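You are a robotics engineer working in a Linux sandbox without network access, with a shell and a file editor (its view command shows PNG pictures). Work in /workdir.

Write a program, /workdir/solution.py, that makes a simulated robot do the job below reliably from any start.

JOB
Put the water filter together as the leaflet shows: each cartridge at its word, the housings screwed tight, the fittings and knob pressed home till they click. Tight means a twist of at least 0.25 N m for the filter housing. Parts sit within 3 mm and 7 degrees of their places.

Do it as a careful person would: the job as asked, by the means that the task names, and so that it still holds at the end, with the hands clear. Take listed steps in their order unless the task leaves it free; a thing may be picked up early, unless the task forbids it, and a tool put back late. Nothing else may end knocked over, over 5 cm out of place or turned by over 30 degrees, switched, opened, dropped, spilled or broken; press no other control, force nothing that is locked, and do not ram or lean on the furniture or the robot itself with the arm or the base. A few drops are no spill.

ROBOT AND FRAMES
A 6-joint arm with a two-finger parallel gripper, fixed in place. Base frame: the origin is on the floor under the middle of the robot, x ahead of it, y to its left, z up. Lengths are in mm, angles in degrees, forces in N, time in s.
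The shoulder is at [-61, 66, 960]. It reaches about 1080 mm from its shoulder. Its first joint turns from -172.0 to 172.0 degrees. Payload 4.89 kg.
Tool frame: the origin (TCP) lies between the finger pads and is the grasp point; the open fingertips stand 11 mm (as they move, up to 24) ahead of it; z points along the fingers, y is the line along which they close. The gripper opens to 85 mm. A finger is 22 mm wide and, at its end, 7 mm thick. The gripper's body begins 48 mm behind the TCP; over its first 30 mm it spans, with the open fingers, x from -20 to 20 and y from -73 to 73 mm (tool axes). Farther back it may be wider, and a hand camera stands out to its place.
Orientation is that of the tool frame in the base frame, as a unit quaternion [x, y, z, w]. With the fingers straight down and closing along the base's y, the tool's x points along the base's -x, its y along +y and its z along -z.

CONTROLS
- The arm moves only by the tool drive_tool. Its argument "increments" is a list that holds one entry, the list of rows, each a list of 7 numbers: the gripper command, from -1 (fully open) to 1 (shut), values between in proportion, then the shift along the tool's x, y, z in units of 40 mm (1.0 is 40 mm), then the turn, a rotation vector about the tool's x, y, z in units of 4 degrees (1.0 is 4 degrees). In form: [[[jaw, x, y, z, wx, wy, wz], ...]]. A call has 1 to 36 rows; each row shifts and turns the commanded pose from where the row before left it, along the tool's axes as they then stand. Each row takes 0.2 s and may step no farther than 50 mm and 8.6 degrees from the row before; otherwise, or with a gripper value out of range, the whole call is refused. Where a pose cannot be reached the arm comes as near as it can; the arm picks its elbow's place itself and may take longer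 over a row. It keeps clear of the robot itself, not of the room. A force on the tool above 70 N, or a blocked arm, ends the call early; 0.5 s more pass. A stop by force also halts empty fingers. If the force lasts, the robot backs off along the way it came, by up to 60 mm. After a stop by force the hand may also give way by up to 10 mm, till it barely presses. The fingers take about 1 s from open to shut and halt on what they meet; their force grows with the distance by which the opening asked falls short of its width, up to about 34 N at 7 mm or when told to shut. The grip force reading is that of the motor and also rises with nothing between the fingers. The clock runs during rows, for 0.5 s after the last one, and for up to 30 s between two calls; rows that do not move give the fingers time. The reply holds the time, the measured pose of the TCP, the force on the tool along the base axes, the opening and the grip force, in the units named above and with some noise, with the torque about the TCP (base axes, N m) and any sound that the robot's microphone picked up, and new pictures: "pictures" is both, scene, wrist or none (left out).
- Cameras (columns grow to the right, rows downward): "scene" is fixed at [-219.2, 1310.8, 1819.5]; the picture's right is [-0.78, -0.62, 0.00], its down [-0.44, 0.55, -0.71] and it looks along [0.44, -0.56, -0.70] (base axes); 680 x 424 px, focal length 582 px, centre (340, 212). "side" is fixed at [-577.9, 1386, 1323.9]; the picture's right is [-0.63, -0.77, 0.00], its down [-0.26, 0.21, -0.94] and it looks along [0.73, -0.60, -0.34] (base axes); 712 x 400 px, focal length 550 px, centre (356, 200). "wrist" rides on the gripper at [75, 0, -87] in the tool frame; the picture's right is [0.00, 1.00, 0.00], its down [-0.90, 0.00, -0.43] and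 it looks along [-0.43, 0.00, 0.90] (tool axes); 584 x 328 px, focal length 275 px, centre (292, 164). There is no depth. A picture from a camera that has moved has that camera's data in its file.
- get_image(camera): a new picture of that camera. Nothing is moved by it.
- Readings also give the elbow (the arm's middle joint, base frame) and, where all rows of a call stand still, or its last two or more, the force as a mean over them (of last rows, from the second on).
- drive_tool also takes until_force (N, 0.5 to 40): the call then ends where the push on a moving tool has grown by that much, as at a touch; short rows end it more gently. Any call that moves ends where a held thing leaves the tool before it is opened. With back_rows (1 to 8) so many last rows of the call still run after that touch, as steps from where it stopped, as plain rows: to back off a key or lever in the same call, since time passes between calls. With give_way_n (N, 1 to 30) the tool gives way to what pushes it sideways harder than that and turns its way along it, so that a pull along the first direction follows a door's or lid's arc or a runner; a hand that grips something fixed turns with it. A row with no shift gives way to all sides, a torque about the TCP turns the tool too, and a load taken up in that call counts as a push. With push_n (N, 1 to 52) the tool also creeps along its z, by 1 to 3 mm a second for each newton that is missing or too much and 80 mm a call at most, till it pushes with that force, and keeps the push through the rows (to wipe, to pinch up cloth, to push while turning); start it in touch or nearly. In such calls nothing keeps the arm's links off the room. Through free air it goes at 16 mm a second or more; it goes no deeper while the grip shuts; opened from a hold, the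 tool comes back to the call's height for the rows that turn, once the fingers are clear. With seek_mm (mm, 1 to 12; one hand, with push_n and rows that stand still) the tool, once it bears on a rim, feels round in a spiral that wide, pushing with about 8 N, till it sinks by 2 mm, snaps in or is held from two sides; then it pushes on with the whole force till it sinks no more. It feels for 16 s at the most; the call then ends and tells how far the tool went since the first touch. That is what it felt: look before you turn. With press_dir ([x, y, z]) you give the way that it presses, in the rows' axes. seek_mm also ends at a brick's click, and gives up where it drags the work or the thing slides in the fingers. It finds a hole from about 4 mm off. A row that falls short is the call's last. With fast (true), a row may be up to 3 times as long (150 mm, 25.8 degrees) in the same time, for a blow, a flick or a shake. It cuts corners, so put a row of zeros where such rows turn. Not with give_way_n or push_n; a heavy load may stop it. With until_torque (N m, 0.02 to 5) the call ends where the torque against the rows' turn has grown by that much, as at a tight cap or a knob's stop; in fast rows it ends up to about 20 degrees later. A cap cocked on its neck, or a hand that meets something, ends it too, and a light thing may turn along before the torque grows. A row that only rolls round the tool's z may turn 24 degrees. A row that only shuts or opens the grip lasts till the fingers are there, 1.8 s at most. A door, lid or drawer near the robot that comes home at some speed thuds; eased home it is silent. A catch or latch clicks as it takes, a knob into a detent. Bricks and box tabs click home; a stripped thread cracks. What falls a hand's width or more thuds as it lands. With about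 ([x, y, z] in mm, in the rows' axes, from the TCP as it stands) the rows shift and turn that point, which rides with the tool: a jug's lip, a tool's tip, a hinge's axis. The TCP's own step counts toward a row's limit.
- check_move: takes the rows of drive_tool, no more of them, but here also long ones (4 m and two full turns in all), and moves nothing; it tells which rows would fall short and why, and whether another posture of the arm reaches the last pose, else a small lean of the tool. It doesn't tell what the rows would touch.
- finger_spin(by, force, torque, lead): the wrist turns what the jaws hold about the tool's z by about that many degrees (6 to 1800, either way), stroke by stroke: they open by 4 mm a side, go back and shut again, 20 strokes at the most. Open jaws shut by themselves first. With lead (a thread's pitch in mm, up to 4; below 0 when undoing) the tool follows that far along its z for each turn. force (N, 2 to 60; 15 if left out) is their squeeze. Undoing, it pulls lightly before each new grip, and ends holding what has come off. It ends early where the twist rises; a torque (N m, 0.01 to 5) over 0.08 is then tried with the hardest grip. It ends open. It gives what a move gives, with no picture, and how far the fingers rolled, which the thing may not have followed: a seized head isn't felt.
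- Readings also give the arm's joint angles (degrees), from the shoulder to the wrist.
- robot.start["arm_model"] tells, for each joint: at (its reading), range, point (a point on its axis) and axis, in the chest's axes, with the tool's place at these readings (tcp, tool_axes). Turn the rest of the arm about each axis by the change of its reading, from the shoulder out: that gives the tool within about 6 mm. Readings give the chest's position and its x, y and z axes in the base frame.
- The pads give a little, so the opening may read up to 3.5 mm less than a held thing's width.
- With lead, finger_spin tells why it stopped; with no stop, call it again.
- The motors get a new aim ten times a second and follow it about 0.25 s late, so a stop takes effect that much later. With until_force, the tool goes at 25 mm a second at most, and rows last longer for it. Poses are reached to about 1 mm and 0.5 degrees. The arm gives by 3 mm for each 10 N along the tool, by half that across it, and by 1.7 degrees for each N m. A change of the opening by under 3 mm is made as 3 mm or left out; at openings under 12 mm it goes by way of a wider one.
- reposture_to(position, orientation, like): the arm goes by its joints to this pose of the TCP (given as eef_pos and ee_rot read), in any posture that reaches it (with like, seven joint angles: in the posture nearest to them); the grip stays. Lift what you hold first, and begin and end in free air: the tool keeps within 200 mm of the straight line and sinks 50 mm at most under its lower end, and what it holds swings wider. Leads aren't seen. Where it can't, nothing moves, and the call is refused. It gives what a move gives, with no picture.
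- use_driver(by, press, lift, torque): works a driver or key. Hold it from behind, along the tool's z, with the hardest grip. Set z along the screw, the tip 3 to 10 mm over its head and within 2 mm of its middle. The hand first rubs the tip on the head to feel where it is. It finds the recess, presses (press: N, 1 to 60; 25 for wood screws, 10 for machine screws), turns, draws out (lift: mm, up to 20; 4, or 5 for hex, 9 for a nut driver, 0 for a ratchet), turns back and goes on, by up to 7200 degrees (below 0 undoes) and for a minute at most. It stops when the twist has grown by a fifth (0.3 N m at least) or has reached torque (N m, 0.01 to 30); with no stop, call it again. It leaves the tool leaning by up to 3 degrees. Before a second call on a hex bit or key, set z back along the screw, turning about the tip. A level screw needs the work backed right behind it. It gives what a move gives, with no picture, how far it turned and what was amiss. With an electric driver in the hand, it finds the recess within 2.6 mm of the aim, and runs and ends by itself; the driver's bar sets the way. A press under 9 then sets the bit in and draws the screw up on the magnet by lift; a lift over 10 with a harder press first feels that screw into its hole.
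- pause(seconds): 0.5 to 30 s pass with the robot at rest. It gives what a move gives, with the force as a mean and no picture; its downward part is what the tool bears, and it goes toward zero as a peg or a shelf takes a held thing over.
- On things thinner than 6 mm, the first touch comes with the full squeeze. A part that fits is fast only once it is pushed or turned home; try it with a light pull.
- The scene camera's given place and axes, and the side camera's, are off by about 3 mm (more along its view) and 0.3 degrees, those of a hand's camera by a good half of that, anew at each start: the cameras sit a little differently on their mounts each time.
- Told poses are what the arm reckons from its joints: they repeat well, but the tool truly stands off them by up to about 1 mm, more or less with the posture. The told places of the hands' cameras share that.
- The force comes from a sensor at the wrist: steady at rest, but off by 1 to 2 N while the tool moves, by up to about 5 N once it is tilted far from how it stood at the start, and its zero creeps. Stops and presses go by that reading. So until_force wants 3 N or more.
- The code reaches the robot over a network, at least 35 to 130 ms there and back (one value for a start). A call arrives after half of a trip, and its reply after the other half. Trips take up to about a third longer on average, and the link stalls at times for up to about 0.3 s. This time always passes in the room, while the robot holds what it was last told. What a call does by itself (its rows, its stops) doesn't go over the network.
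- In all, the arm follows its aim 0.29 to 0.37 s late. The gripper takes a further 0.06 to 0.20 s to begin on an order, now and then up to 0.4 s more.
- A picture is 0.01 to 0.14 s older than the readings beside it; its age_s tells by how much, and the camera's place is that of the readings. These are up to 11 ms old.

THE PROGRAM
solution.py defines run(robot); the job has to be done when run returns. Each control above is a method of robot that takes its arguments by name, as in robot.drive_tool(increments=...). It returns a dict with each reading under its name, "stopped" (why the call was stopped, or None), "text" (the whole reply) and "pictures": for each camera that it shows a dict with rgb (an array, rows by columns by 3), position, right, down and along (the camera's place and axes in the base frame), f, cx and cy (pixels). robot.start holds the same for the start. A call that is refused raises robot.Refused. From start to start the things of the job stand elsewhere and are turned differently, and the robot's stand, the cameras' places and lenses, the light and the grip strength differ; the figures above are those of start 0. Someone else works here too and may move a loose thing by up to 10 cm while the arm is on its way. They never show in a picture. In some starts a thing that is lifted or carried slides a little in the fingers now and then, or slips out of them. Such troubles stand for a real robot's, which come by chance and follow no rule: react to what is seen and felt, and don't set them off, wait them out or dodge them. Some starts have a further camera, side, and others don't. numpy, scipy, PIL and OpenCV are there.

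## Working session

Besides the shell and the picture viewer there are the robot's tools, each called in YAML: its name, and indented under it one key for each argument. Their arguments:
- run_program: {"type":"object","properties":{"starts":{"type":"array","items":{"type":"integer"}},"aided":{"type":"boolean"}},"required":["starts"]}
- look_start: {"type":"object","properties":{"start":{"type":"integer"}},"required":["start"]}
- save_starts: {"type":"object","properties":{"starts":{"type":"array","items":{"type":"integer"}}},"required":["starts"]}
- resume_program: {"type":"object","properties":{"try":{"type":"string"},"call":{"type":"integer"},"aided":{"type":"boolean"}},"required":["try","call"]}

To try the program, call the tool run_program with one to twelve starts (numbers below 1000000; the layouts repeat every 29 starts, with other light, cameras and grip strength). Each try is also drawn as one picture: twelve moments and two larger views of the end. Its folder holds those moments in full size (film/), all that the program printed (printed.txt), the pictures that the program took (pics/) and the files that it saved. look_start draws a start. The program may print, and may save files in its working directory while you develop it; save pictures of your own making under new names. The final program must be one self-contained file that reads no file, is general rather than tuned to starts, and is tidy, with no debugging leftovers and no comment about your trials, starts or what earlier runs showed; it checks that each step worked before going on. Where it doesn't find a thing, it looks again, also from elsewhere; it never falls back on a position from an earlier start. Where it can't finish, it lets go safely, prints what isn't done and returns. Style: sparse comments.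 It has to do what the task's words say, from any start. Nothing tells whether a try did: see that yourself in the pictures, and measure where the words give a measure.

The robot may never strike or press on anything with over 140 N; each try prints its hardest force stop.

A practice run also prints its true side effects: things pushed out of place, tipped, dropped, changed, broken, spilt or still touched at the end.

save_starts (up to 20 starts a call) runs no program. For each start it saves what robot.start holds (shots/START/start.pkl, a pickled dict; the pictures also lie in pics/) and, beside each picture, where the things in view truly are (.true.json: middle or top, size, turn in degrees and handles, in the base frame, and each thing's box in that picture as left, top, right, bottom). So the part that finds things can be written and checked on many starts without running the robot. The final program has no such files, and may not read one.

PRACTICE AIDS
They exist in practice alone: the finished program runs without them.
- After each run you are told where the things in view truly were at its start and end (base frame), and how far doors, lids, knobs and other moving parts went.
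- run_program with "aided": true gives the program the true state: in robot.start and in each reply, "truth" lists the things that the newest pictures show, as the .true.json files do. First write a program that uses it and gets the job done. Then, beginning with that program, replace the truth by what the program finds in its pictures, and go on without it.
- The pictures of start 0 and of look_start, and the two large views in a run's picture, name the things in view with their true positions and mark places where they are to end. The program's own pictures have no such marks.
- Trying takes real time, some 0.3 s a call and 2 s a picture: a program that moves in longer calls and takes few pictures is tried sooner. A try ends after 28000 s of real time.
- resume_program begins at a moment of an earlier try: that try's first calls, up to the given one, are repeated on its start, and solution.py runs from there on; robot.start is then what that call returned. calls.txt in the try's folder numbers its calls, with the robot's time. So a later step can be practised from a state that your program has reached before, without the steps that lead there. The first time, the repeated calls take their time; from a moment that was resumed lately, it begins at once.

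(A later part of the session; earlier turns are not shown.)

```bash
cd /workdir && cat src/c_view.py src/d_arm.py src/e_parts.py
```

```text
# ---------------------------------------------------------------- pictures

def ramp(x, low, high):
    return np.clip((x - low) / (high - low), 0, 1)


def sample(image, uv):
    uv = np.asarray(uv, np.float32)
    flat = uv.reshape(-1, 2)
    rows = -(-len(flat) // 4096)
    grid = np.zeros((rows * 4096 if rows > 1 else max(len(flat), 1), 2), np.float32)
    grid[:len(flat)] = flat
    out = cv2.remap(image, grid.reshape(max(rows, 1), -1, 2), None, cv2.INTER_LINEAR,
                    borderMode=cv2.BORDER_REPLICATE)
    return out.reshape(len(grid), -1)[:len(flat)].reshape(uv.shape[:-1] + image.shape[2:])


def disc(radius):
    n = int(radius + .5)
    return (np.hypot(*np.mgrid[-n:n + 1, -n:n + 1]) <= radius + .3).astype(np.uint8)


def camera_pose(picture):
    axes = np.column_stack([picture[k] for k in ('right', 'down', 'along')])
    return frame(Rotation.from_matrix(axes).as_matrix(), picture['position'])


class View:
    """A picture with its camera, its colour classes and, on the wrist, the fingers before it."""

    def __init__(self, picture, mount=None, width=85):
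        self.rgb = np.asarray(picture['rgb'])
        self.f, self.middle = picture['f'], np.array([picture['cx'], picture['cy']]) - .5
        self.size = np.array(self.rgb.shape[1::-1])
        self.told = camera_pose(picture)
        self.tool = None if mount is None else self.told @ inv(mount)
        self.fingers = None if mount is None else fingers(round(width))
        self.correct(np.eye(4))
        self.classify()

    def correct(self, error):
        self.error, self.pose = error, self.told @ error
        self.eye, self.R = self.pose[:3, 3], self.pose[:3, :3]

    def classify(self):
        rgb = self.rgb.astype(np.float32)
        smooth = cv2.GaussianBlur(rgb, (0, 0), .7)
        few = smooth[::4, ::4].reshape(-1, 3)
        few = few[(few.max(1) > 55) & (few.max(1) < 245)]
        logs = np.log(few + 1)
        tint = logs - logs.mean(1, keepdims=True)
        cast = np.array([.08, 0, -.08])
        for width in (.15, .1, .06, .06):
            weight = np.exp(-np.sum((tint - cast) ** 2, 1) / (2 * width ** 2)) + 1e-12
            cast = weight @ tint / weight.sum()
        self.level = float(np.exp(weight @ logs.mean(1) / weight.sum()))
        gain = np.exp(-cast).astype(np.float32)
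        balanced = smooth * (gain + (1 - gain) * ramp(smooth.min(2, keepdims=True), 215, 250))
        hue, _, value = cv2.split(cv2.cvtColor(balanced, cv2.COLOR_RGB2HSV))
        sat = (value - balanced.min(2)) / (value + 8)
        light = value / self.level

        def band(middle, half, soft):
            return ramp(np.abs(wrap(hue - middle)), half + soft, half)

        plain = ramp(sat, .42, .27)
        tones = np.ones((len(TONES),) + hue.shape, np.float32)
        tones[TONE['red']] = band(0, 13, 6) * ramp(sat, .3, .5)
        tones[TONE['green']] = band(125, 40, 20) * ramp(sat, .18, .38)
        tones[TONE['blue']] = band(218, 22, 15) * ramp(sat, .22, .42)
        tones[TONE['glass']] = band(218, 30, 20) * ramp(sat, .06, .2)
        tones[TONE['orange']] = band(21, 7, 6) * ramp(sat, .4, .56)
        tones[TONE['wood']] = band(30, 12, 8) * ramp(sat, .17, .3) * ramp(sat, .78, .65)
        tones[TONE['white']] = plain * ramp(light, .35, .65)
        tones[TONE['grey']] = plain
        tones[TONE['black']] = ramp(light, .85, .55) * ramp(sat, .5, .35)
        tones[TONE['hole']] = tones[TONE['hand']] = ramp(light, 1.1, .7)
        self.tones, self.light, self.pallor = tones, light, balanced.min(2) / self.level
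        self.colour = cv2.GaussianBlur(rgb, (0, 0), .55)

    def clear(self):
        """Where the fingers don't hide the bench."""
        uv = np.stack(np.meshgrid(*(np.arange(n // 4) * 4 + 1.5 for n in self.size)), -1)
        clear = np.isinf(self.screened(self.rays(uv.reshape(-1, 2)))).reshape(uv.shape[:2]).astype(np.float32)
        return cv2.resize(cv2.erode(clear, np.ones((3, 3))), tuple(self.size))

    def bare(self):
        """Where the picture shows a wide, even surface."""
        smooth = np.log(cv2.GaussianBlur(self.rgb.astype(np.float32), (0, 0), 1.1) + 25)
        slope = np.hypot(cv2.Sobel(smooth, -1, 1, 0), cv2.Sobel(smooth, -1, 0, 1)).max(2) / 8
        even = (slope < np.clip(3.2 * np.percentile(slope, 30), .012, .025)) & (self.clear > .5)
        _, labels, stats, _ = cv2.connectedComponentsWithStats(
            cv2.morphologyEx(even.astype(np.uint8), cv2.MORPH_OPEN, disc(2.5)), connectivity=4)
        wide = (stats[labels, cv2.CC_STAT_AREA] > 9000) & (labels > 0)
        return cv2.morphologyEx(wide.astype(np.float32), cv2.MORPH_CLOSE, disc(2))

    def cues(self):
        """For each tone, a map of where it stands out from its surroundings."""
        def relative(image):
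            small = cv2.medianBlur(np.clip(image[::2, ::2] * 80, 8, 255).astype(np.uint8), 51)
            return image * 80 / cv2.resize(small, tuple(self.size))
        cues = dict(zip(TONES, self.tones))
        cues['white'] = ramp(relative(self.pallor), 1, 1.25) * cues['grey'] * (1 - self.bare)
        cues['black'] = cues['hole'] = ramp(relative(self.light), .85, .55) * (1 - self.bare)
        floor = cv2.morphologyEx(self.light, cv2.MORPH_OPEN, disc(np.clip(11 * self.f / (self.eye[2] - TABLE), 3, 25)))
        cues['metal'] = ramp(self.light / (floor + .05), 1.03, 1.35) * cues['grey']
        return cues

    def zoom(self, distance):
        """By how much tolerances in pixels widen for what is that near."""
        return max(1, self.f / distance / 1.3)

    def project(self, points):
        p = (np.asarray(points, float) - self.eye) @ self.R
        return self.f * p[..., :2] / np.maximum(p[..., 2:], 1e-3) + self.middle

    def rays(self, uv):
        uv = (np.asarray(uv, float) - self.middle) / self.f
        return unit(np.concatenate([uv, np.ones_like(uv[..., :1])], -1) @ self.R.T)

    def ground(self, uv, z):
        ray = self.rays(uv)
        return self.eye + ray * ((z - self.eye[2]) / np.minimum(ray[..., 2], -1e-6))[..., None]

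    def inside(self, uv, margin=2):
        return np.all((uv >= margin) & (uv <= self.size - 1 - margin), -1)

    def cast(self, solid, T, rays):
        return solid.cast(apply(inv(T), self.eye), rays @ T[:3, :3])

    def screened(self, rays, others=()):
        """How far each ray goes before it meets the fingers or one of the others."""
        depth = np.full(len(rays), np.inf)
        for solid, T in ([(self.fingers, self.tool)] if self.fingers else []) + list(others):
            depth = np.minimum(depth, self.cast(solid, T, rays)[0])
        return depth

    def shows(self, points, others=(), margin=4):
        points = np.asarray(points, float).reshape(-1, 3)
        reach = np.linalg.norm(points - self.eye, axis=1)
        return (self.inside(self.project(points), margin)
                & (self.screened(unit(points - self.eye), others) > reach - 2))

    def tone_at(self, tone, uv):
        """How well the picture at uv (points by places by 2) suits each point's tone."""
        out = np.ones(uv.shape[:-1], np.float32)
        for t in np.unique(tone[tone > 0]):
            out[tone == t] = sample(self.tones[t], uv[tone == t])
        return out


# ---------------------------------------------------------------- fitting models to pictures

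BRIGHTNESS = np.array([{'hand': -2, 'black': -2, 'hole': -2, 'white': 1}.get(t, 0) for t in TONES])
VIVID = np.array([t in ('red', 'green', 'blue', 'orange', 'wood') for t in TONES])


class Outline:
    """The edges that a solid at pose T should show in a view."""

    def __init__(self, view, solid, T, others=()):
        self.view = view
        points = apply(T, solid.outline(apply(inv(T), view.eye)))
        uv = view.project(points)
        index = np.flatnonzero(view.inside(uv, 3))
        points, uv = points[index], uv[index]
        run = view.project(points + .1 * solid.runs[index] @ T[:3, :3].T) - uv
        normal = unit(run[:, ::-1] * [1, -1])
        reach = np.linalg.norm(points - view.eye, axis=1)
        keep = np.linalg.norm(run, axis=1) > .02 * view.f / reach
        rays = view.rays(np.vstack([uv - .3 * normal, uv + .3 * normal, uv - 1.6 * normal, uv + 1.6 * normal]))
        depth, piece = (x.reshape(4, -1) for x in view.cast(solid, T, rays))
        play = 4 + .8 * np.abs(solid.limb[index])
        mine = (piece[:2] == solid.owner[index]) & (np.abs(depth[:2] - reach) < play)
        flip = mine[1] & ~mine[0]
        tone = solid.tone[piece]
        inner, outer = np.where(flip, tone[3], tone[2]), np.where(flip, tone[2], tone[3])
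        keep &= (mine[0] ^ mine[1]) & (tone[0] != tone[1]) & (inner != outer) & (inner > 0)
        keep &= (tone[0] == tone[2]) & (tone[1] == tone[3]) & (inner != TONE['glass'])
        keep &= depth[:2].min(0) > reach - play
        normal[flip] *= -1
        keep = np.flatnonzero(keep)
        rays = view.rays(np.vstack([uv[keep] - 2 * normal[keep], uv[keep] + 2 * normal[keep]]))
        keep = keep[view.screened(rays, others).reshape(2, -1).min(0) > reach[keep]]
        self.index, self.points, self.uv, self.normal = index[keep], points[keep], uv[keep], normal[keep]
        self.inner, self.outer = inner[keep], outer[keep]
        self.zoom = view.zoom(reach[keep].mean()) if len(keep) else 1

    def __len__(self):
        return len(self.index)

    def evidence(self, uv):
        """How much each place (points by places by 2) looks like its edge, and the contrast there."""
        view, n = self.view, self.normal[:, None]
        step = sample(view.colour, uv - .7 * n) - sample(view.colour, uv + .7 * n)
        contrast = np.sqrt(np.sum(step ** 2, -1)) / view.level
        within, without = uv - 1.7 * n, uv + 1.7 * n
        suits, spills = view.tone_at(self.inner, within), view.tone_at(self.inner, without)
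        beyond = view.tone_at(self.outer, without)
        rise = sample(view.light, within) - sample(view.light, without)
        sign = np.sign(BRIGHTNESS[self.inner] - BRIGHTNESS[self.outer])[:, None]
        vivid, vivid_beyond = VIVID[self.inner][:, None], VIVID[self.outer][:, None]
        gate = np.where(vivid, np.clip(suits - spills * (self.outer != TONE['hole'])[:, None], 0, 1),
                        suits * np.where(vivid_beyond | (sign == 0), 1, ramp(sign * rise, -.02, .08)))
        gate = gate * (.3 + .7 * beyond)
        busy = np.isin(self.inner, (TONE['metal'], TONE['paper']))
        if busy.any():
            step = sample(view.colour, without[busy]) - sample(view.colour, uv[busy] + 3.2 * n[busy])
            gate[busy] /= 1 + np.sum(step ** 2, -1) / (.1 * view.level) ** 2
        if TONE['paper'] in self.inner:
            gate *= .3 + .7 * sample(view.bare, uv + 9 * n)
        return gate * contrast ** 2 / (contrast ** 2 + .1 ** 2), contrast

    def search(self, span):
        """For each point: where along its normal the edge lies, and how sure that is."""
        span = span * self.zoom
        s = np.arange(-np.ceil(span) - .5, np.ceil(span) + .6, .5)
        strength, contrast = self.evidence(self.uv[:, None] + s[:, None] * self.normal[:, None])
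        left, mid, right = contrast[:, :-2], contrast[:, 1:-1], contrast[:, 2:]
        strength = strength[:, 1:-1] * ((mid >= left) & (mid > right))
        k = np.argmax(strength * (mid + .02) ** .25 * np.exp(-.5 * (s[1:-1] / span) ** 2), 1)
        i = np.arange(len(k))
        fine = .25 * (left - right)[i, k] / np.minimum((left - 2 * mid + right)[i, k], -1e-6)
        return s[1:-1][k] + np.clip(fine, -.3, .3), strength[i, k]

    def rates(self):
        """How the edge's place (px) changes as each point moves (mm)."""
        view = self.view
        p = (self.points - view.eye) @ view.R
        g = np.column_stack([self.normal, -np.sum(self.normal * p[:, :2], 1) / p[:, 2]])
        return (g * (view.f / p[:, 2:])) @ view.R.T


# ---------------------------------------------------------------- the arm

HUB, MAST = np.array([60., 0, 960]), np.array([-90., -177])
UPPER_ARM, FOREARM, SIDESTEP, WRIST, HAND = 425, 392, 134, 100, 242
DOWN = np.diag([-1., 1, -1])
ROW_SHIFT, ROW_TURN = 47, 8.2


class Posture:
    """The elbow-up posture for tool poses T."""

    def __init__(self, T):
        self.T = T
        self.centre = T[..., :3, 3] - HAND * T[..., :3, 2]
        w = self.centre - HUB
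        rho = np.maximum(np.hypot(w[..., 0], w[..., 1]), SIDESTEP + 1)
        slew = heading(w) - np.degrees(np.arcsin(SIDESTEP / rho))
        R = turn(Z, slew)
        M = np.swapaxes(R, -1, -2) @ T[..., :3, :3] @ DOWN
        pitch = np.arctan2(M[..., 0, 2], M[..., 2, 2])
        self.angles = np.stack([slew, np.degrees(pitch), -np.degrees(np.arcsin(np.clip(M[..., 1, 2], -1, 1))),
                                np.degrees(np.arctan2(M[..., 1, 0], M[..., 1, 1]))], -1)
        self.out, self.side = R[..., 0], R[..., 1]
        self.run = np.sqrt(rho ** 2 - SIDESTEP ** 2) - WRIST * np.cos(pitch)
        self.rise = w[..., 2] + WRIST * np.sin(pitch)
        self.span = np.hypot(self.run, self.rise)

    def links(self):
        """Points along the forearm, then along the wrist."""
        span = np.clip(self.span, 60, UPPER_ARM + FOREARM)
        lift = np.arctan2(self.rise, self.run) + np.arccos(
            np.clip((UPPER_ARM ** 2 + span ** 2 - FOREARM ** 2) / (2 * UPPER_ARM * span), -1, 1))
        elbow = HUB + UPPER_ARM * (np.cos(lift)[..., None] * self.out + np.sin(lift)[..., None] * Z)
        end = HUB + self.run[..., None] * self.out + self.rise[..., None] * Z
        knee = end + SIDESTEP * self.side
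        points = [elbow + t * (end - elbow) for t in np.linspace(0, 1, 9)]
        points += [end + t * (knee - end) for t in (.33, .66, 1)]
        points += [knee + t * (self.centre - knee) for t in (-.2, .5, 1)]
        return np.stack(points + [self.centre - 20 * self.T[..., :3, 2]], -2)

    def possible(self):
        slew, pitch, yaw, roll = np.moveaxis(self.angles, -1, 0)
        parts = apply(self.T, [(0, 0, 0), (0, 0, -80), (70, 0, -100), (0, 0, -150)])
        links = self.links()
        gap = np.linalg.norm(parts[..., None, :] - links[..., None, :9, :], axis=-1).min((-1, -2))
        from_mast = np.linalg.norm(np.concatenate([links, parts], -2)[..., :2] - MAST, axis=-1).min(-1)
        return ((self.span < 808) & (self.span > 190) & (self.run > 140) & (np.abs(slew) < 125) & (gap > 118)
                & (from_mast > 94) & (pitch > -100) & (pitch < 85) & (np.abs(yaw) < 68) & (np.abs(roll) < 170))


def orientation(angles):
    slew, pitch, yaw, roll = np.moveaxis(angles, -1, 0)
    return turn(Z, slew) @ turn(Y, pitch) @ turn(X, yaw) @ turn(Z, roll) @ DOWN


def between(A, B, step=ROW_SHIFT, twist=ROW_TURN, back=0):
    """Poses from after A to B. The point that lies back mm up the tool goes straight, and the
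    wrist keeps within its joints' ranges."""
    a, b = Posture(A).angles, Posture(B).angles
    start, end = apply(A, -back * Z), apply(B, -back * Z)
    slight = Rotation.from_matrix(A[:3, :3].T @ B[:3, :3])
    n = 1
    while True:
        t = (np.arange(n + 1) / n)[:, None]
        if slight.magnitude() < .2 and abs(a[3] - b[3]) < 180:
            R = A[:3, :3] @ Rotation.from_rotvec(t * slight.as_rotvec()).as_matrix()
        else:
            R = orientation(a + t * (b - a))
        poses = frame(R, start + t * (end - start) + back * R[..., 2])
        worst = max(apart(poses[:-1], poses[1:]).max() / twist,
                    np.linalg.norm(np.diff(poses[:, :3, 3], axis=0), axis=1).max() / step)
        if worst <= 1:
            return poses[1:]
        n = max(n + 1, int(n * worst))


def backed(T, distance):
    return T @ shift(0, 0, -distance)


class Arm:
    """Drives the tool through poses and keeps track of where it has been told to be."""

    def __init__(self, robot):
        self.robot, self.heard = robot, []
        self.read(robot.start)
        self.aim, self.jaws = self.pose.copy(), min(self.opening, 85)
        self.mount = inv(self.pose) @ camera_pose(robot.start['pictures']['wrist'])

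    def read(self, reply):
        self.reply = reply
        self.pose = frame(Rotation.from_quat(reply['ee_rot']).as_matrix(), reply['eef_pos'])
        self.opening, self.stopped = reply['opening'], reply.get('stopped')
        self.force = np.array(reply.get('mean force', reply['ft_force']), float)
        self.moment = np.array(reply['moment'], float)
        self.heard += [line for line in reply.get('text', '').split('\n') if line.startswith('heard')]

    def follow(self, steps, look=False, loaded=False, **options):
        """Run through steps, each a pose or an opening of the jaws. False if that was cut short."""
        rows, aims, aim = [], [], self.aim
        for step in steps:
            if np.ndim(step):
                delta, aim = inv(aim) @ step, step
            else:
                delta, self.jaws = np.eye(4), float(np.clip(step, 0, 85))
            rows.append([1 - 2 * self.jaws / 85, *(delta[:3, 3] / 40).tolist(),
                         *(Rotation.from_matrix(delta[:3, :3]).as_rotvec(degrees=True) / 4).tolist()])
            aims.append(aim)
        for first in range(0, len(rows), 36):
            last = min(first + 36, len(rows))
            shown = {'pictures': 'wrist'} if look and last == len(rows) else {}
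            self.read(self.robot.drive_tool(increments=[rows[first:last]], **shown, **options))
            self.aim = aims[last - 1]
            off = inv(self.aim) @ self.pose
            lag, twist = off[:3, 3], Rotation.from_matrix(off[:3, :3]).as_rotvec()
            if self.stopped:
                self.aim = self.pose.copy()
                return False
            if loaded:
                continue
            if np.linalg.norm(lag) > 4 or np.linalg.norm(twist) > .05:
                self.aim = self.pose.copy()
                return False
            self.aim = self.aim @ frame(Rotation.from_rotvec(.25 * twist).as_matrix(), .25 * lag)
        return True

    def line(self, T, step=ROW_SHIFT, **options):
        return self.follow(list(between(self.aim, T, step)), **options)

    def grip(self, width, **options):
        return self.follow([width], **options)

    def view(self):
        picture = (self.reply.get('pictures') or {}).get('wrist')
        return View(picture or self.robot.get_image(camera='wrist')['pictures']['wrist'], self.mount, self.opening)


# ---------------------------------------------------------------- the kit
# The base's frame has its origin on the bench, x from IN to OUT and y from the ports to the necks.
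# A part's frame has its origin at the end that goes in, and lines up with the base's when it is home.

TABLE, DECK, BLOCK_TOP, RACK_TOP = 740, 28, 20, 12
NECKS, NECK_Y, PORT_Y = (-86, 0, 86), 32, -42
PORTS = {-130: 'blue', -100: 'red', -68: 'green', -40: 'green', 0: 'black', 40: 'green', 68: 'green', 130: 'metal'}
UPRIGHT = np.eye(4)
NEEDLE = 225


class Kind:
    """A sort of thing.

    rests: how it stands or lies, the likeliest first. repeat: the turn about z after which its shape
    is the same (0: any). marked: its face tells how it is turned all the same.
    """

    def __init__(self, name, pieces, rests, repeat=0, pitch=2.5, fans=(), marked=False):
        self.name, self.solid, self.rests, self.repeat = name, Solid(pieces, pitch), rests, repeat
        self.fans, self.marked = fans, marked
        self.points = self.solid.skin(4 if fans else 20)
        self.middle = (self.points.min(0) + self.points.max(0)) / 2
        self.radius = np.linalg.norm(self.points - self.middle, axis=1).max()
        self.turns = spin(np.arange(0, 360, 360 if marked else repeat or 15))

    def grips(self):
        grips = [grip for fan in self.fans for grip in fan if takes(self.solid, *grip[:2])]
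        return Grips([(S @ G, *rest) for S in spin(np.arange(0, 360, 15 if self.marked else 360)) for G, *rest in grips])


def lying(height, roll=0, pitch=0):
    return shift(0, 0, height) @ frame(turn(Y, 90 + pitch) @ turn(Z, roll))


def upturned(height):
    return frame(turn(Y, 180), (0, 0, height))


def end_fans(length, depth, ways):
    """Grips from end to end on a thing that lies on its side."""
    return [fan((offset * np.cross(way, Z) + length / 2 * Z), Z, way, length, (depth,), tilts=(0, 20, -20),
                cost=4 + abs(offset) / 2) for way in ways for offset in (-6, 0, 6)]


def base_pieces():
    pieces = box((-145.8, -68.5, 0), (145.8, 68.5, 27.7), 'white') + post(27.7, 40.6, 3.9, 'grey', at=(98, PORT_Y))
    for x in NECKS:
        at = (x, NECK_Y)
        pieces += post(27.7, 44.3, 23.6, 'grey', at=at) + post(44.3, 44.35, 20.1, 'hole', at=at)
        pieces += post(44.3, 51.5, 6.7, 'grey', at=at)
    for x, tone in PORTS.items():
        pieces += post(27.7, 39.4, 7.8 if tone == 'green' else 8.8, tone, at=(x, PORT_Y))
    return pieces


def cartridge(name, tone):
    pieces = post(0, 6, 18.8, 'grey') + post(6, 50.3, 18.3, tone) + post(50.3, 64.9, 18.4, 'white')
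    pieces += post(64.9, 77, 18.3, tone) + post(77, 85.5, 18.8, 'grey')
    pieces += post(85.5, 85.55, 16.9, tone, bore=10) + post(85.5, 85.55, 6.8, 'hole')
    return Kind(name, pieces, [UPRIGHT, lying(18.8)],
                fans=[fan(z * Z, Y, -Z, 37, (12,), cost=(70 - z) / 14) for z in (70, 56, 42)])


def link_pieces():
    pieces = pipe([(-14, 0, 18.4)] + bend(-5.1, 28.2, 8.9, 180, 90) + bend(5.1, 28.2, 8.9, 90, 0) + [(14, 0, 18.4)],
                  5.7, 'green')
    for x in (-14, 14):
        pieces += post(0, 11.5, 4.15, 'white', at=(x, 0)) + post(11.5, 20.4, 6.66, 'green', at=(x, 0))
    return pieces


def spout():
    path = np.array([(0, -y, z) for y, z in ((0, 32), (0, 100), (1.8, 109), (7.3, 116.7), (15, 121.1), (26, 122.2),
                                             (38.9, 119), (44.4, 108), (44.1, 93))])
    pieces = post(0, 12, 5, 'white') + post(12, 15.5, 11.7, 'metal') + post(15.5, 32.1, 7.7, 'metal')
    fans = [fan(25 * Z, Y, -Z, 15.6, dips=(5, 7), tilts=BOTH_WAYS),
            fan(path[4:6].mean(0), X, -Z, 8.8, (9,), tilts=STEEP, cost=1)]
    fans += [fan(z * Z, Y, -Z, 8.8, dips=(3.3, 5.5), tilts=BOTH_WAYS, cost=z / 60) for z in (44, 60, 76, 90)]
    for a, b in (path[4:6], path[7:9]):
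        fans.append(fan((a + b) / 2, np.cross(X, unit(b - a)), unit(b - a), 8.8, dips=(2.6,), tilts=BOTH_WAYS, cost=2))
    return Kind('spout', pieces + pipe(path, 4.2, 'metal'), [lying(12.3, -1.2, 4.1), lying(12.3, 181.2, 4.1)], 360,
                fans=fans)


BASE = Kind('base', base_pieces(), [UPRIGHT], 360)
BLOCK = Kind('block', box((-65, -98, 0), (65, 98, BLOCK_TOP), 'wood'), [UPRIGHT], 180)
RACK = Kind('rack', box((-125, -20.5, 0), (125, -13.5, 11.8), 'wood') + box((-125, 13.5, 0), (125, 20.5, 11.8), 'wood')
            + box((-125, -13.5, 0), (-108, 13.5, 4), 'wood') + box((108, -13.5, 0), (125, 13.5, 4), 'wood'),
            [UPRIGHT], 180)
LEAFLET = Kind('leaflet', box((-210, 0, -1), (210, 297, 0), 'paper', shift(0, 0, 1) @ frame(turn(X, 62)))
               + box((-190, 18, 0), (190, 140, 30), 'paper', edges=False), [UPRIGHT], 360)
SEAL = Kind('seal', post(0, 5, 28.46, 'red', bore=24.2), [UPRIGHT, shift(0, 0, RACK_TOP)],
            fans=[fan((26.3, 0, 4.3), X, -Z, 6.5, (2.5,), tilts=(0,))])
CARTRIDGES = [cartridge('silt cartridge', 'white'), cartridge('carbon cartridge', 'black'),
              cartridge('mineral cartridge', 'orange')]
HOUSING = Kind('housing', post(0, 17.4, 27.8, 'blue', bore=23) + post(17.4, 81.6, 27, 'glass')
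               + post(81.6, 97.5, 27.8, 'blue'), [UPRIGHT, lying(27.8)],
               fans=[fan(z * Z, Y, -Z, 56.3, (13,), cost=abs(78 - z) / 14) for z in (84, 72, 58)])
LINK = Kind('link', link_pieces(), [UPRIGHT, lying(6.9, 90, 1.5)], 180, 1.8,
            [fan(20 * Z, X, -Z, 41.9, (6,), (5,), BOTH_WAYS), fan(37 * Z, Y, -Z, 11.4, (8,), tilts=STEEP, cost=1),
             *end_fans(43, 4.8, (Y, -Y))])
ELBOW = Kind('elbow', post(0, 11.5, 5.1, 'white') + post(11.5, 36.2, 8, 'blue')
             + rod((0, 0, 28.2), (-22.2, 0, 28.2), 6.7, 'blue') + rod((-22.2, 0, 28.2), (-25, 0, 28.2), 5.5, 'white'),
             [lying(8, 90), lying(8, -90)], 360, 1.8,
             [fan((-8.5, 0, 28.2), X, -Z, 33, (6,), (6,), BOTH_WAYS), fan(28 * Z, Y, -Z, 16, (8,), tilts=STEEP),
              *end_fans(36.2, 5.8, (Y, -Y))])
STOPPER = Kind('stopper', post(0, 11.5, 5, 'white') + post(11.5, 26.5, 7.6, 'red'), [lying(7.8), upturned(26.5)], 0, 1.5,
               [fan(21 * Z, Y, -Z, 15.8, (6,), (5.8,)), *end_fans(27.5, 5.6, (X,))])
GAUGE = Kind('gauge', post(0, 12, 5, 'white') + post(12, 21.2, 7, 'metal') + post(21.2, 34.55, 16.74, 'black')
             + post(34.55, 34.65, 14.9, 'white'), [UPRIGHT, shift(0, 0, 8), lying(16.7), upturned(34.65)],
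             fans=[fan(28 * Z, Y, -Z, 33.3, (7, 4), (6,), (0, 15, 30, 45, 60, 90, 135))], marked=True)
KNOB = Kind('knob', post(0, 17, 12.95, 'black'), [UPRIGHT, lying(13)], pitch=2,
            fans=[fan(10 * Z, Y, -Z, 25.9, (6.5, 3.5), (6,), (0, 15, 30, 45, 60, 90, 135))])
SPOUT = spout()


class Site:
    """A part's place on the base.

    mouth: how far over its home the part first meets the base. drop: from how high it may be let go.
    """

    def __init__(self, kind, x, y, z=DECK, mouth=12, drop=3):
        self.kind, self.home, self.mouth, self.drop = kind, shift(x, y, z), mouth, drop


def leaflet_steps():
    return [[Site(SEAL, x, NECK_Y, mouth=17, drop=16.2) for x in NECKS],
            [Site(kind, x, NECK_Y, mouth=26, drop=1) for kind, x in zip(CARTRIDGES, NECKS)],
            [Site(HOUSING, x, NECK_Y, 40, mouth=74, drop=0) for x in sorted(NECKS, key=abs)],
            [Site(LINK, x, PORT_Y) for x in (-54, 54)],
            [Site(STOPPER, -100, PORT_Y), Site(ELBOW, -130, PORT_Y)],
            [Site(GAUGE, 0, PORT_Y)], [Site(KNOB, 98, PORT_Y, 30, mouth=11)], [Site(SPOUT, 130, PORT_Y)]]
```

```bash
cd /workdir && cat src/g_space.py src/h_plan.py
```

```text
# ---------------------------------------------------------------- free space

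CELL, CORNER, CELLS = 1.25, np.array([-660., -460]), (880, 1280)


def cell_places(coarse=1):
    rows, columns = np.mgrid[:CELLS[0]:coarse, :CELLS[1]:coarse] + (coarse - 1) / 2
    return CORNER[0] + CELL * columns, CORNER[1] + CELL * rows


@functools.lru_cache(100)
def relief(solid, pose):
    T = np.reshape(pose, (4, 4))
    corners = (apply(T, solid.skin(40))[:, :2] - CORNER) / CELL
    (x0, y0), (x1, y1) = np.clip([corners.min(0) - 8, corners.max(0) + 9], 0, CELLS[::-1]).astype(int)
    rows, columns = np.mgrid[y0:y1, x0:x1].reshape(2, -1)
    eye = T[:3, 3] + 1e5 * Z
    rays = unit(np.column_stack([CORNER[0] + CELL * columns, CORNER[1] + CELL * rows, 0 * rows]) - eye)
    return rows, columns, eye[2] + solid.cast(apply(inv(T), eye), rays @ T[:3, :3])[0] * rays[:, 2]


def stamped(heights, bench, things):
    """A map of heights over the bench, raised by some things."""
    heights = heights.copy()
    for thing in things:
        rows, columns, tops = relief(thing.kind.solid, tuple((inv(bench) @ thing.T).flat))
        heights[rows, columns] = np.maximum(heights[rows, columns], tops)
    return heights


class Space:
    """What stands on the bench, as a map of heights, and which poses and paths keep clear of it."""

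    def __init__(self, bench, heights, failures=()):
        self.bench, self.to_bench, self.heights, self.failures = bench, inv(bench), heights, failures
        self.grown = {}
        coarse = cv2.dilate(heights, np.ones((9, 9), np.uint8))[4::8, 4::8]
        reach = np.hypot(*np.mgrid[-8:9, -8:9]) * 8 * CELL
        self.for_links = ndimage.grey_dilation(coarse, footprint=reach < 78,
                                               structure=np.sqrt(np.maximum(78 ** 2 - reach ** 2, 0)))

    def headroom(self, T, points, margin):
        """How high the lowest of the points, carried to poses T, is over what lies within margin of it."""
        if margin not in self.grown:
            self.grown[margin] = cv2.dilate(self.heights, disc(margin / CELL))
        return self.over(self.grown[margin], CELL, apply(self.to_bench @ T, points))

    @staticmethod
    def over(heights, cell, points):
        column = np.clip((points[..., 0] - CORNER[0]) / cell + .5, 0, heights.shape[1] - 1).astype(int)
        row = np.clip((points[..., 1] - CORNER[1]) / cell + .5, 0, heights.shape[0] - 1).astype(int)
        return (points[..., 2] - heights[row, column]).min(-1)

    def free(self, T, width, margins, floor=None, load=None):
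        """Which tool poses the arm can take with pads, knuckles and body that far from everything.

        floor: how near the pads may come to what is under them. load: points of a held thing.
        """
        T = T.reshape(-1, 4, 4)
        posture = Posture(T)
        ok = posture.possible() & (self.over(self.for_links, 8 * CELL, apply(self.to_bench, posture.links())) > 0)
        tests = list(zip(hand_points(round(width)), margins, (margins[0] if floor is None else floor, *margins[1:])))
        if load is not None:
            tests.append((load, margins[0], margins[0]))
        for points, margin, height in tests:
            if ok.any():
                ok[ok] = self.headroom(T[ok], points, margin) > height
        return ok

    def disfavour(self, poses):
        """A cost for tool poses like those that have not worked before."""
        return sum(8 * (np.linalg.norm(poses[:, :3, 3] - T[:3, 3], axis=1) < 25) * (apart(poses, T) < 20)
                   for T in self.failures)

    def raised(self, T, width, load=None):
        """The pose T, lifted till hand and load are clear."""
        poses = moved(T, np.outer(np.arange(0, 260, 5), Z))
        return poses[self.free(poses, width, SNUG, load=load).argmax()]

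    def route(self, start, end, width, load=None):
        """Poses that lead from start to end, or None."""
        A, B = self.raised(start, width, load), self.raised(end, width, load)

        def passable(P, Q, back=0):
            poses = between(P, Q, 14, 4, back)
            far = np.minimum(*(np.linalg.norm(poses[:, :3, 3] - E[:3, 3], axis=1) + 3 * apart(poses, E)
                               for E in (A, B))) > 50
            return (self.free(poses[far], width, WIDE, load=load).all()
                    and self.free(poses[~far], width, TIGHT, load=load).all())

        def inward(T):
            return unit(unit((HUB - T[:3, 3]) * [1, 1, 0]) - self.bench[:3, 1])

        def leg(P, Q, step):
            return [] if np.allclose(P, Q) else [*between(P, Q, step)]

        low = min(A[2, 3], B[2, 3])
        for height, pull in sorted(itertools.product((0, 20, 45, 75, 110, 150, 200, 260), (0, 50, 130)),
                                   key=lambda option: option[0] + 1.5 * option[1]):
            P, Q = (moved(T, max(0, low + height - T[2, 3]) * Z + pull * inward(T)) for T in (A, B))
            if not self.free(np.array([P, Q]), width, TIGHT, load=load).all():
                continue
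            for back in (0, HAND) if angle(A[:3, 2], B[:3, 2]) > 20 else (0,):
                if passable(P, Q, back) and (not pull or passable(A, P) and passable(Q, B)):
                    rise, sink = leg(start, A, 12) + leg(A, P, 35), leg(Q, B, 35) + leg(B, end, 12)
                    return rise + rise[-1:] + [*between(P, Q, back=back)] + [Q][:len(sink)] + sink
        return None


TIGHT, SNUG, ROOMY, WIDE = (1, 2.5, 5), (2.5, 5, 10), (5, 9, 15), (15, 15, 15)


def first_heights(bench):
    """What is taken to be in the way before the bench has been seen: the robot's stand alone."""
    x, y = cell_places()
    hub = apply(inv(bench), HUB)
    return np.where(np.hypot(x - hub[0], y - hub[1]) < 110, 330, 0).astype(np.float32)


def lookouts(mount, target, distance, tilts=(0, 15, 30, 45)):
    """Tool poses from which the hand camera has target in the clear part of its picture."""
    ways = np.array([turn(Z, a) @ turn(Y, t) @ -Z for t in tilts for a in range(0, 360, 30 if t else 360)])
    level_ways = turn(Z, np.arange(0, 360, 15)) @ X
    along, right = (x.reshape(-1, 3) for x in np.broadcast_arrays(ways[:, None], level_ways))
    down = unit(np.cross(along, right))
    R = np.stack([np.cross(down, along), down, along], -1) @ turn(X, -7)
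    return frame(R, target - distance * along) @ inv(mount), angle(along, -Z)


def effort(A, B):
    """About how many rows it takes from pose A to poses B."""
    turned = np.linalg.norm((Posture(B).angles - Posture(A).angles) @ [[1, 0, 0], [0, 1, 0], [0, 0, 1], [1, 0, 0]], axis=-1)
    return np.maximum(np.linalg.norm(B[..., :3, 3] - A[..., :3, 3], axis=-1) / ROW_SHIFT, turned / ROW_TURN)


def within(things, bench, x, y):
    """How far places on the bench lie inside the smallest convex patch that holds the things."""
    points = np.vstack([apply(inv(bench) @ thing.T, thing.kind.points) for thing in things])
    sides = ConvexHull(points[(points[:, 2] < 60) & (points[:, 2] > -2), :2]).equations
    return -(np.multiply.outer(x, sides[:, 0]) + np.multiply.outer(y, sides[:, 1]) + sides[:, 2]).max(-1)


def strange_heights(views, bench, known, complete):
    """Heights that cover whatever stands about besides the known things.

    complete: the whole kit is known, so that nothing else lies among its parts.
    """
    coarse = 4
    x, y = cell_places(coarse)
    chart = Chart(views, bench, (x[0, 0], y[0, 0]), (x[0, -1] + 1.5 * coarse * CELL, y[-1, 0] + 1.5 * coarse * CELL),
                  coarse * CELL)
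    taken = cv2.dilate(stamped(np.zeros(CELLS, np.float32), bench, known), disc(22 / CELL))[2::coarse, 2::coarse] > 0
    if complete:
        taken |= within(known, bench, x, y) > -10
    filled = chart.filled(0)
    front = np.median(np.where(filled, 0, y).min(0)[np.abs(x[0]) < 350])
    strange = cv2.morphologyEx((filled & ~taken & (y > front + 20)).astype(np.uint8), cv2.MORPH_OPEN, disc(2)) > 0
    strange = filled & (cv2.dilate(strange.astype(np.uint8), disc(1)) > 0)
    heights = np.zeros(x.shape, np.float32)
    for z in range(10, 180, 10):
        heights[strange] = z
        strange &= chart.filled(z)
    heights[strange] = np.maximum(175, 2 * (y[strange] - 160))
    heights = np.maximum(heights, 2 * (y - 380))
    return np.maximum(first_heights(bench), np.kron(heights, np.ones((coarse, coarse)))).astype(np.float32)


# ---------------------------------------------------------------- planning grips

PICK = ((TIGHT, 7, 9), (SNUG, 12, 3), (ROOMY, 18, 0))
PLACE = ((TIGHT, 6, 6), (SNUG, 6, 2), (ROOMY, 6, 0))
FLOOR = 1.2


class Holds:
    """For each grip on a thing at pose T: the best tool pose, how far the jaws open there, and the cost.

    tiers: margins, spare opening and the cost of having no more room than that, the tightest first.
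    """

    def __init__(self, space, kind, T, tiers, grips=None):
        grips = grips or kind.grips
        poses = T @ kind.turns[:, None] @ grips.poses
        tilt, slope = angle(poses[..., :3, 2], -Z), np.abs(90 - angle(poses[..., :3, 1], Z))
        live = (tilt < 78) & (slope < 35)
        cost, gape = np.full(live.shape, np.inf), np.zeros(live.shape)
        for width in np.unique(grips.widths):
            ok = live & (grips.widths == width)
            for margins, spare, dislike in tiers:
                ok[ok] = space.free(poses[ok], width + spare, margins, FLOOR)
                ok[ok] = space.free(poses[ok], width, margins, FLOOR)
                for back in (18, 40):
                    ok[ok] = space.free(backed(poses[ok], back), width + spare, margins, FLOOR)
                cost[ok], gape[ok] = dislike, width + spare
        ok = np.isfinite(cost)
        posture = Posture(poses[ok])
        _, pitch, yaw, roll = np.abs(posture.angles.T)
        cost[ok] += ((tilt[ok] / 45) ** 2 + slope[ok] / 6 + (roll / 150) ** 4 + (yaw / 55) ** 4
                     + np.maximum(posture.span - 770, 0) / 12 + space.disfavour(poses[ok]))
        best = cost.argmin(0), np.arange(cost.shape[1])
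        self.poses, self.gapes, self.costs = poses[best], gape[best], cost[best]


class Move:
    """Taking a part with the tool at hold (in its frame) and bringing it to target."""

    def __init__(self, part, picks, places, index, seated):
        self.hold, self.gape = inv(part.T) @ picks.poses[index], picks.gapes[index]
        self.width = part.kind.grips.widths[index]
        self.target, self.seated = places.poses[index] @ inv(self.hold), seated


def standoff(kind, hold, width):
    """How far back from a grip the fingertips are clear of the thing."""
    return np.clip(tip_reach(width) - apply(inv(hold), kind.points)[:, 2].min() + 12, 30, 65)


def load_points(kind, hold):
    return apply(inv(hold), kind.solid.skin(7))


class Planner:
    """Finds a move for a part in a space that doesn't hold that part."""

    def __init__(self, space, part, extent):
        self.space, self.part, self.extent, self.kind = space, part, extent, part.kind
        self.picks = Holds(space, self.kind, part.T, PICK)

    def moves(self, target, height, seated, extra=0):
        """Moves to target, from which the part is let go at a height and brought down from a greater."""
        drop, hover = height
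        places = Holds(self.space, self.kind, moved(target, drop * Z), PLACE)
        costs = self.picks.costs + self.kind.grips.costs + places.costs + extra
        places.poses = moved(places.poses, -drop * Z)
        for index in np.argsort(costs)[:4]:
            if np.isfinite(costs[index]):
                move = Move(self.part, self.picks, places, index, seated)
                if self.space.route(self.picks.poses[index], moved(places.poses[index], hover * Z), move.width,
                                    load_points(self.kind, move.hold)) is not None:
                    move.cost = costs[index]
                    return move
        return None

    def onward(self, T, goal):
        """What it costs to take the part from pose T to the place whose holds are goal."""
        return (Holds(self.space, self.kind, T, PICK).costs + self.kind.grips.costs + goal.costs).min()

    def resting_places(self):
        """Poses in which the part could be laid down on free bench."""
        rests = [rest for rest in self.kind.rests[:3] if apply(rest, self.kind.points)[:, 2].min() < 2]
        for x, y in free_spots(self.space, self.kind, self.extent):
            for rest in rests:
                centre = apply(rest, self.kind.middle) * [1, 1, 0]
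                for degrees in range(0, 360 if rest[2, 2] < .9 or len(self.kind.turns) < 3 else 1, 45):
                    T = self.space.bench @ shift(x, y, 0) @ spin(degrees) @ shift(-centre) @ rest
                    if self.space.headroom(T, self.kind.points, 12) > -2:
                        yield T

    def aside(self, goal=None, enough=16):
        """A move to free bench from where the part can go on to the goal."""
        best = None
        for T in self.resting_places():
            onward = self.onward(T, goal) if goal else 0
            move = np.isfinite(onward) and self.moves(T, (0, 15), False, onward)
            if move and (best is None or move.cost < best.cost):
                best = move
            if best and best.cost < enough:
                break
            enough += .25
        return best

    def home(self, site, base):
        """The first move on the part's way to a site."""
        target, height = base @ site.home, (site.drop, site.mouth + 14)
        options = [self.moves(target, height, True)]
        if options[0] and options[0].cost < 14:
            return options[0]
        goal = Holds(self.space, self.kind, moved(target, site.drop * Z), PLACE)
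        if not np.isfinite(goal.costs).any() or not np.isfinite(self.picks.costs).any():
            return None
        if len(self.kind.turns) == 1 and np.linalg.norm(self.part.T[:3, 3] - target[:3, 3]) > 10:
            for T in target @ spin(np.arange(45, 360, 45)):
                if self.space.headroom(T, self.kind.points[self.kind.points[:, 2] > 17], 4) > 2:
                    options.append(self.moves(T, height, True, self.onward(T, goal) + 2))
        if not any(options):
            options.append(self.aside(goal))
        return min(filter(None, options), key=lambda move: move.cost, default=None)


def free_spots(space, kind, things):
    """Places among the things with room for a kind, those that the arm reaches best first."""
    x, y = cell_places(8)
    room = ndimage.distance_transform_edt(space.heights[4::8, 4::8] < 1) * 8 * CELL
    places = apply(space.bench, np.stack([x, y, 0 * x], -1))
    score = np.minimum(room, kind.radius + 50) - np.abs(np.linalg.norm((places - HUB)[..., :2], axis=-1) - 600) / 8
    score[(within(things, space.bench, x, y) < kind.radius * .6) | (room < kind.radius * .5 + 14)] = -np.inf
    for _ in range(7):
        best = np.unravel_index(score.argmax(), score.shape)
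        if np.isfinite(score[best]):
            yield x[best], y[best]
            score[np.hypot(x - x[best], y - y[best]) < 60] = -np.inf
```

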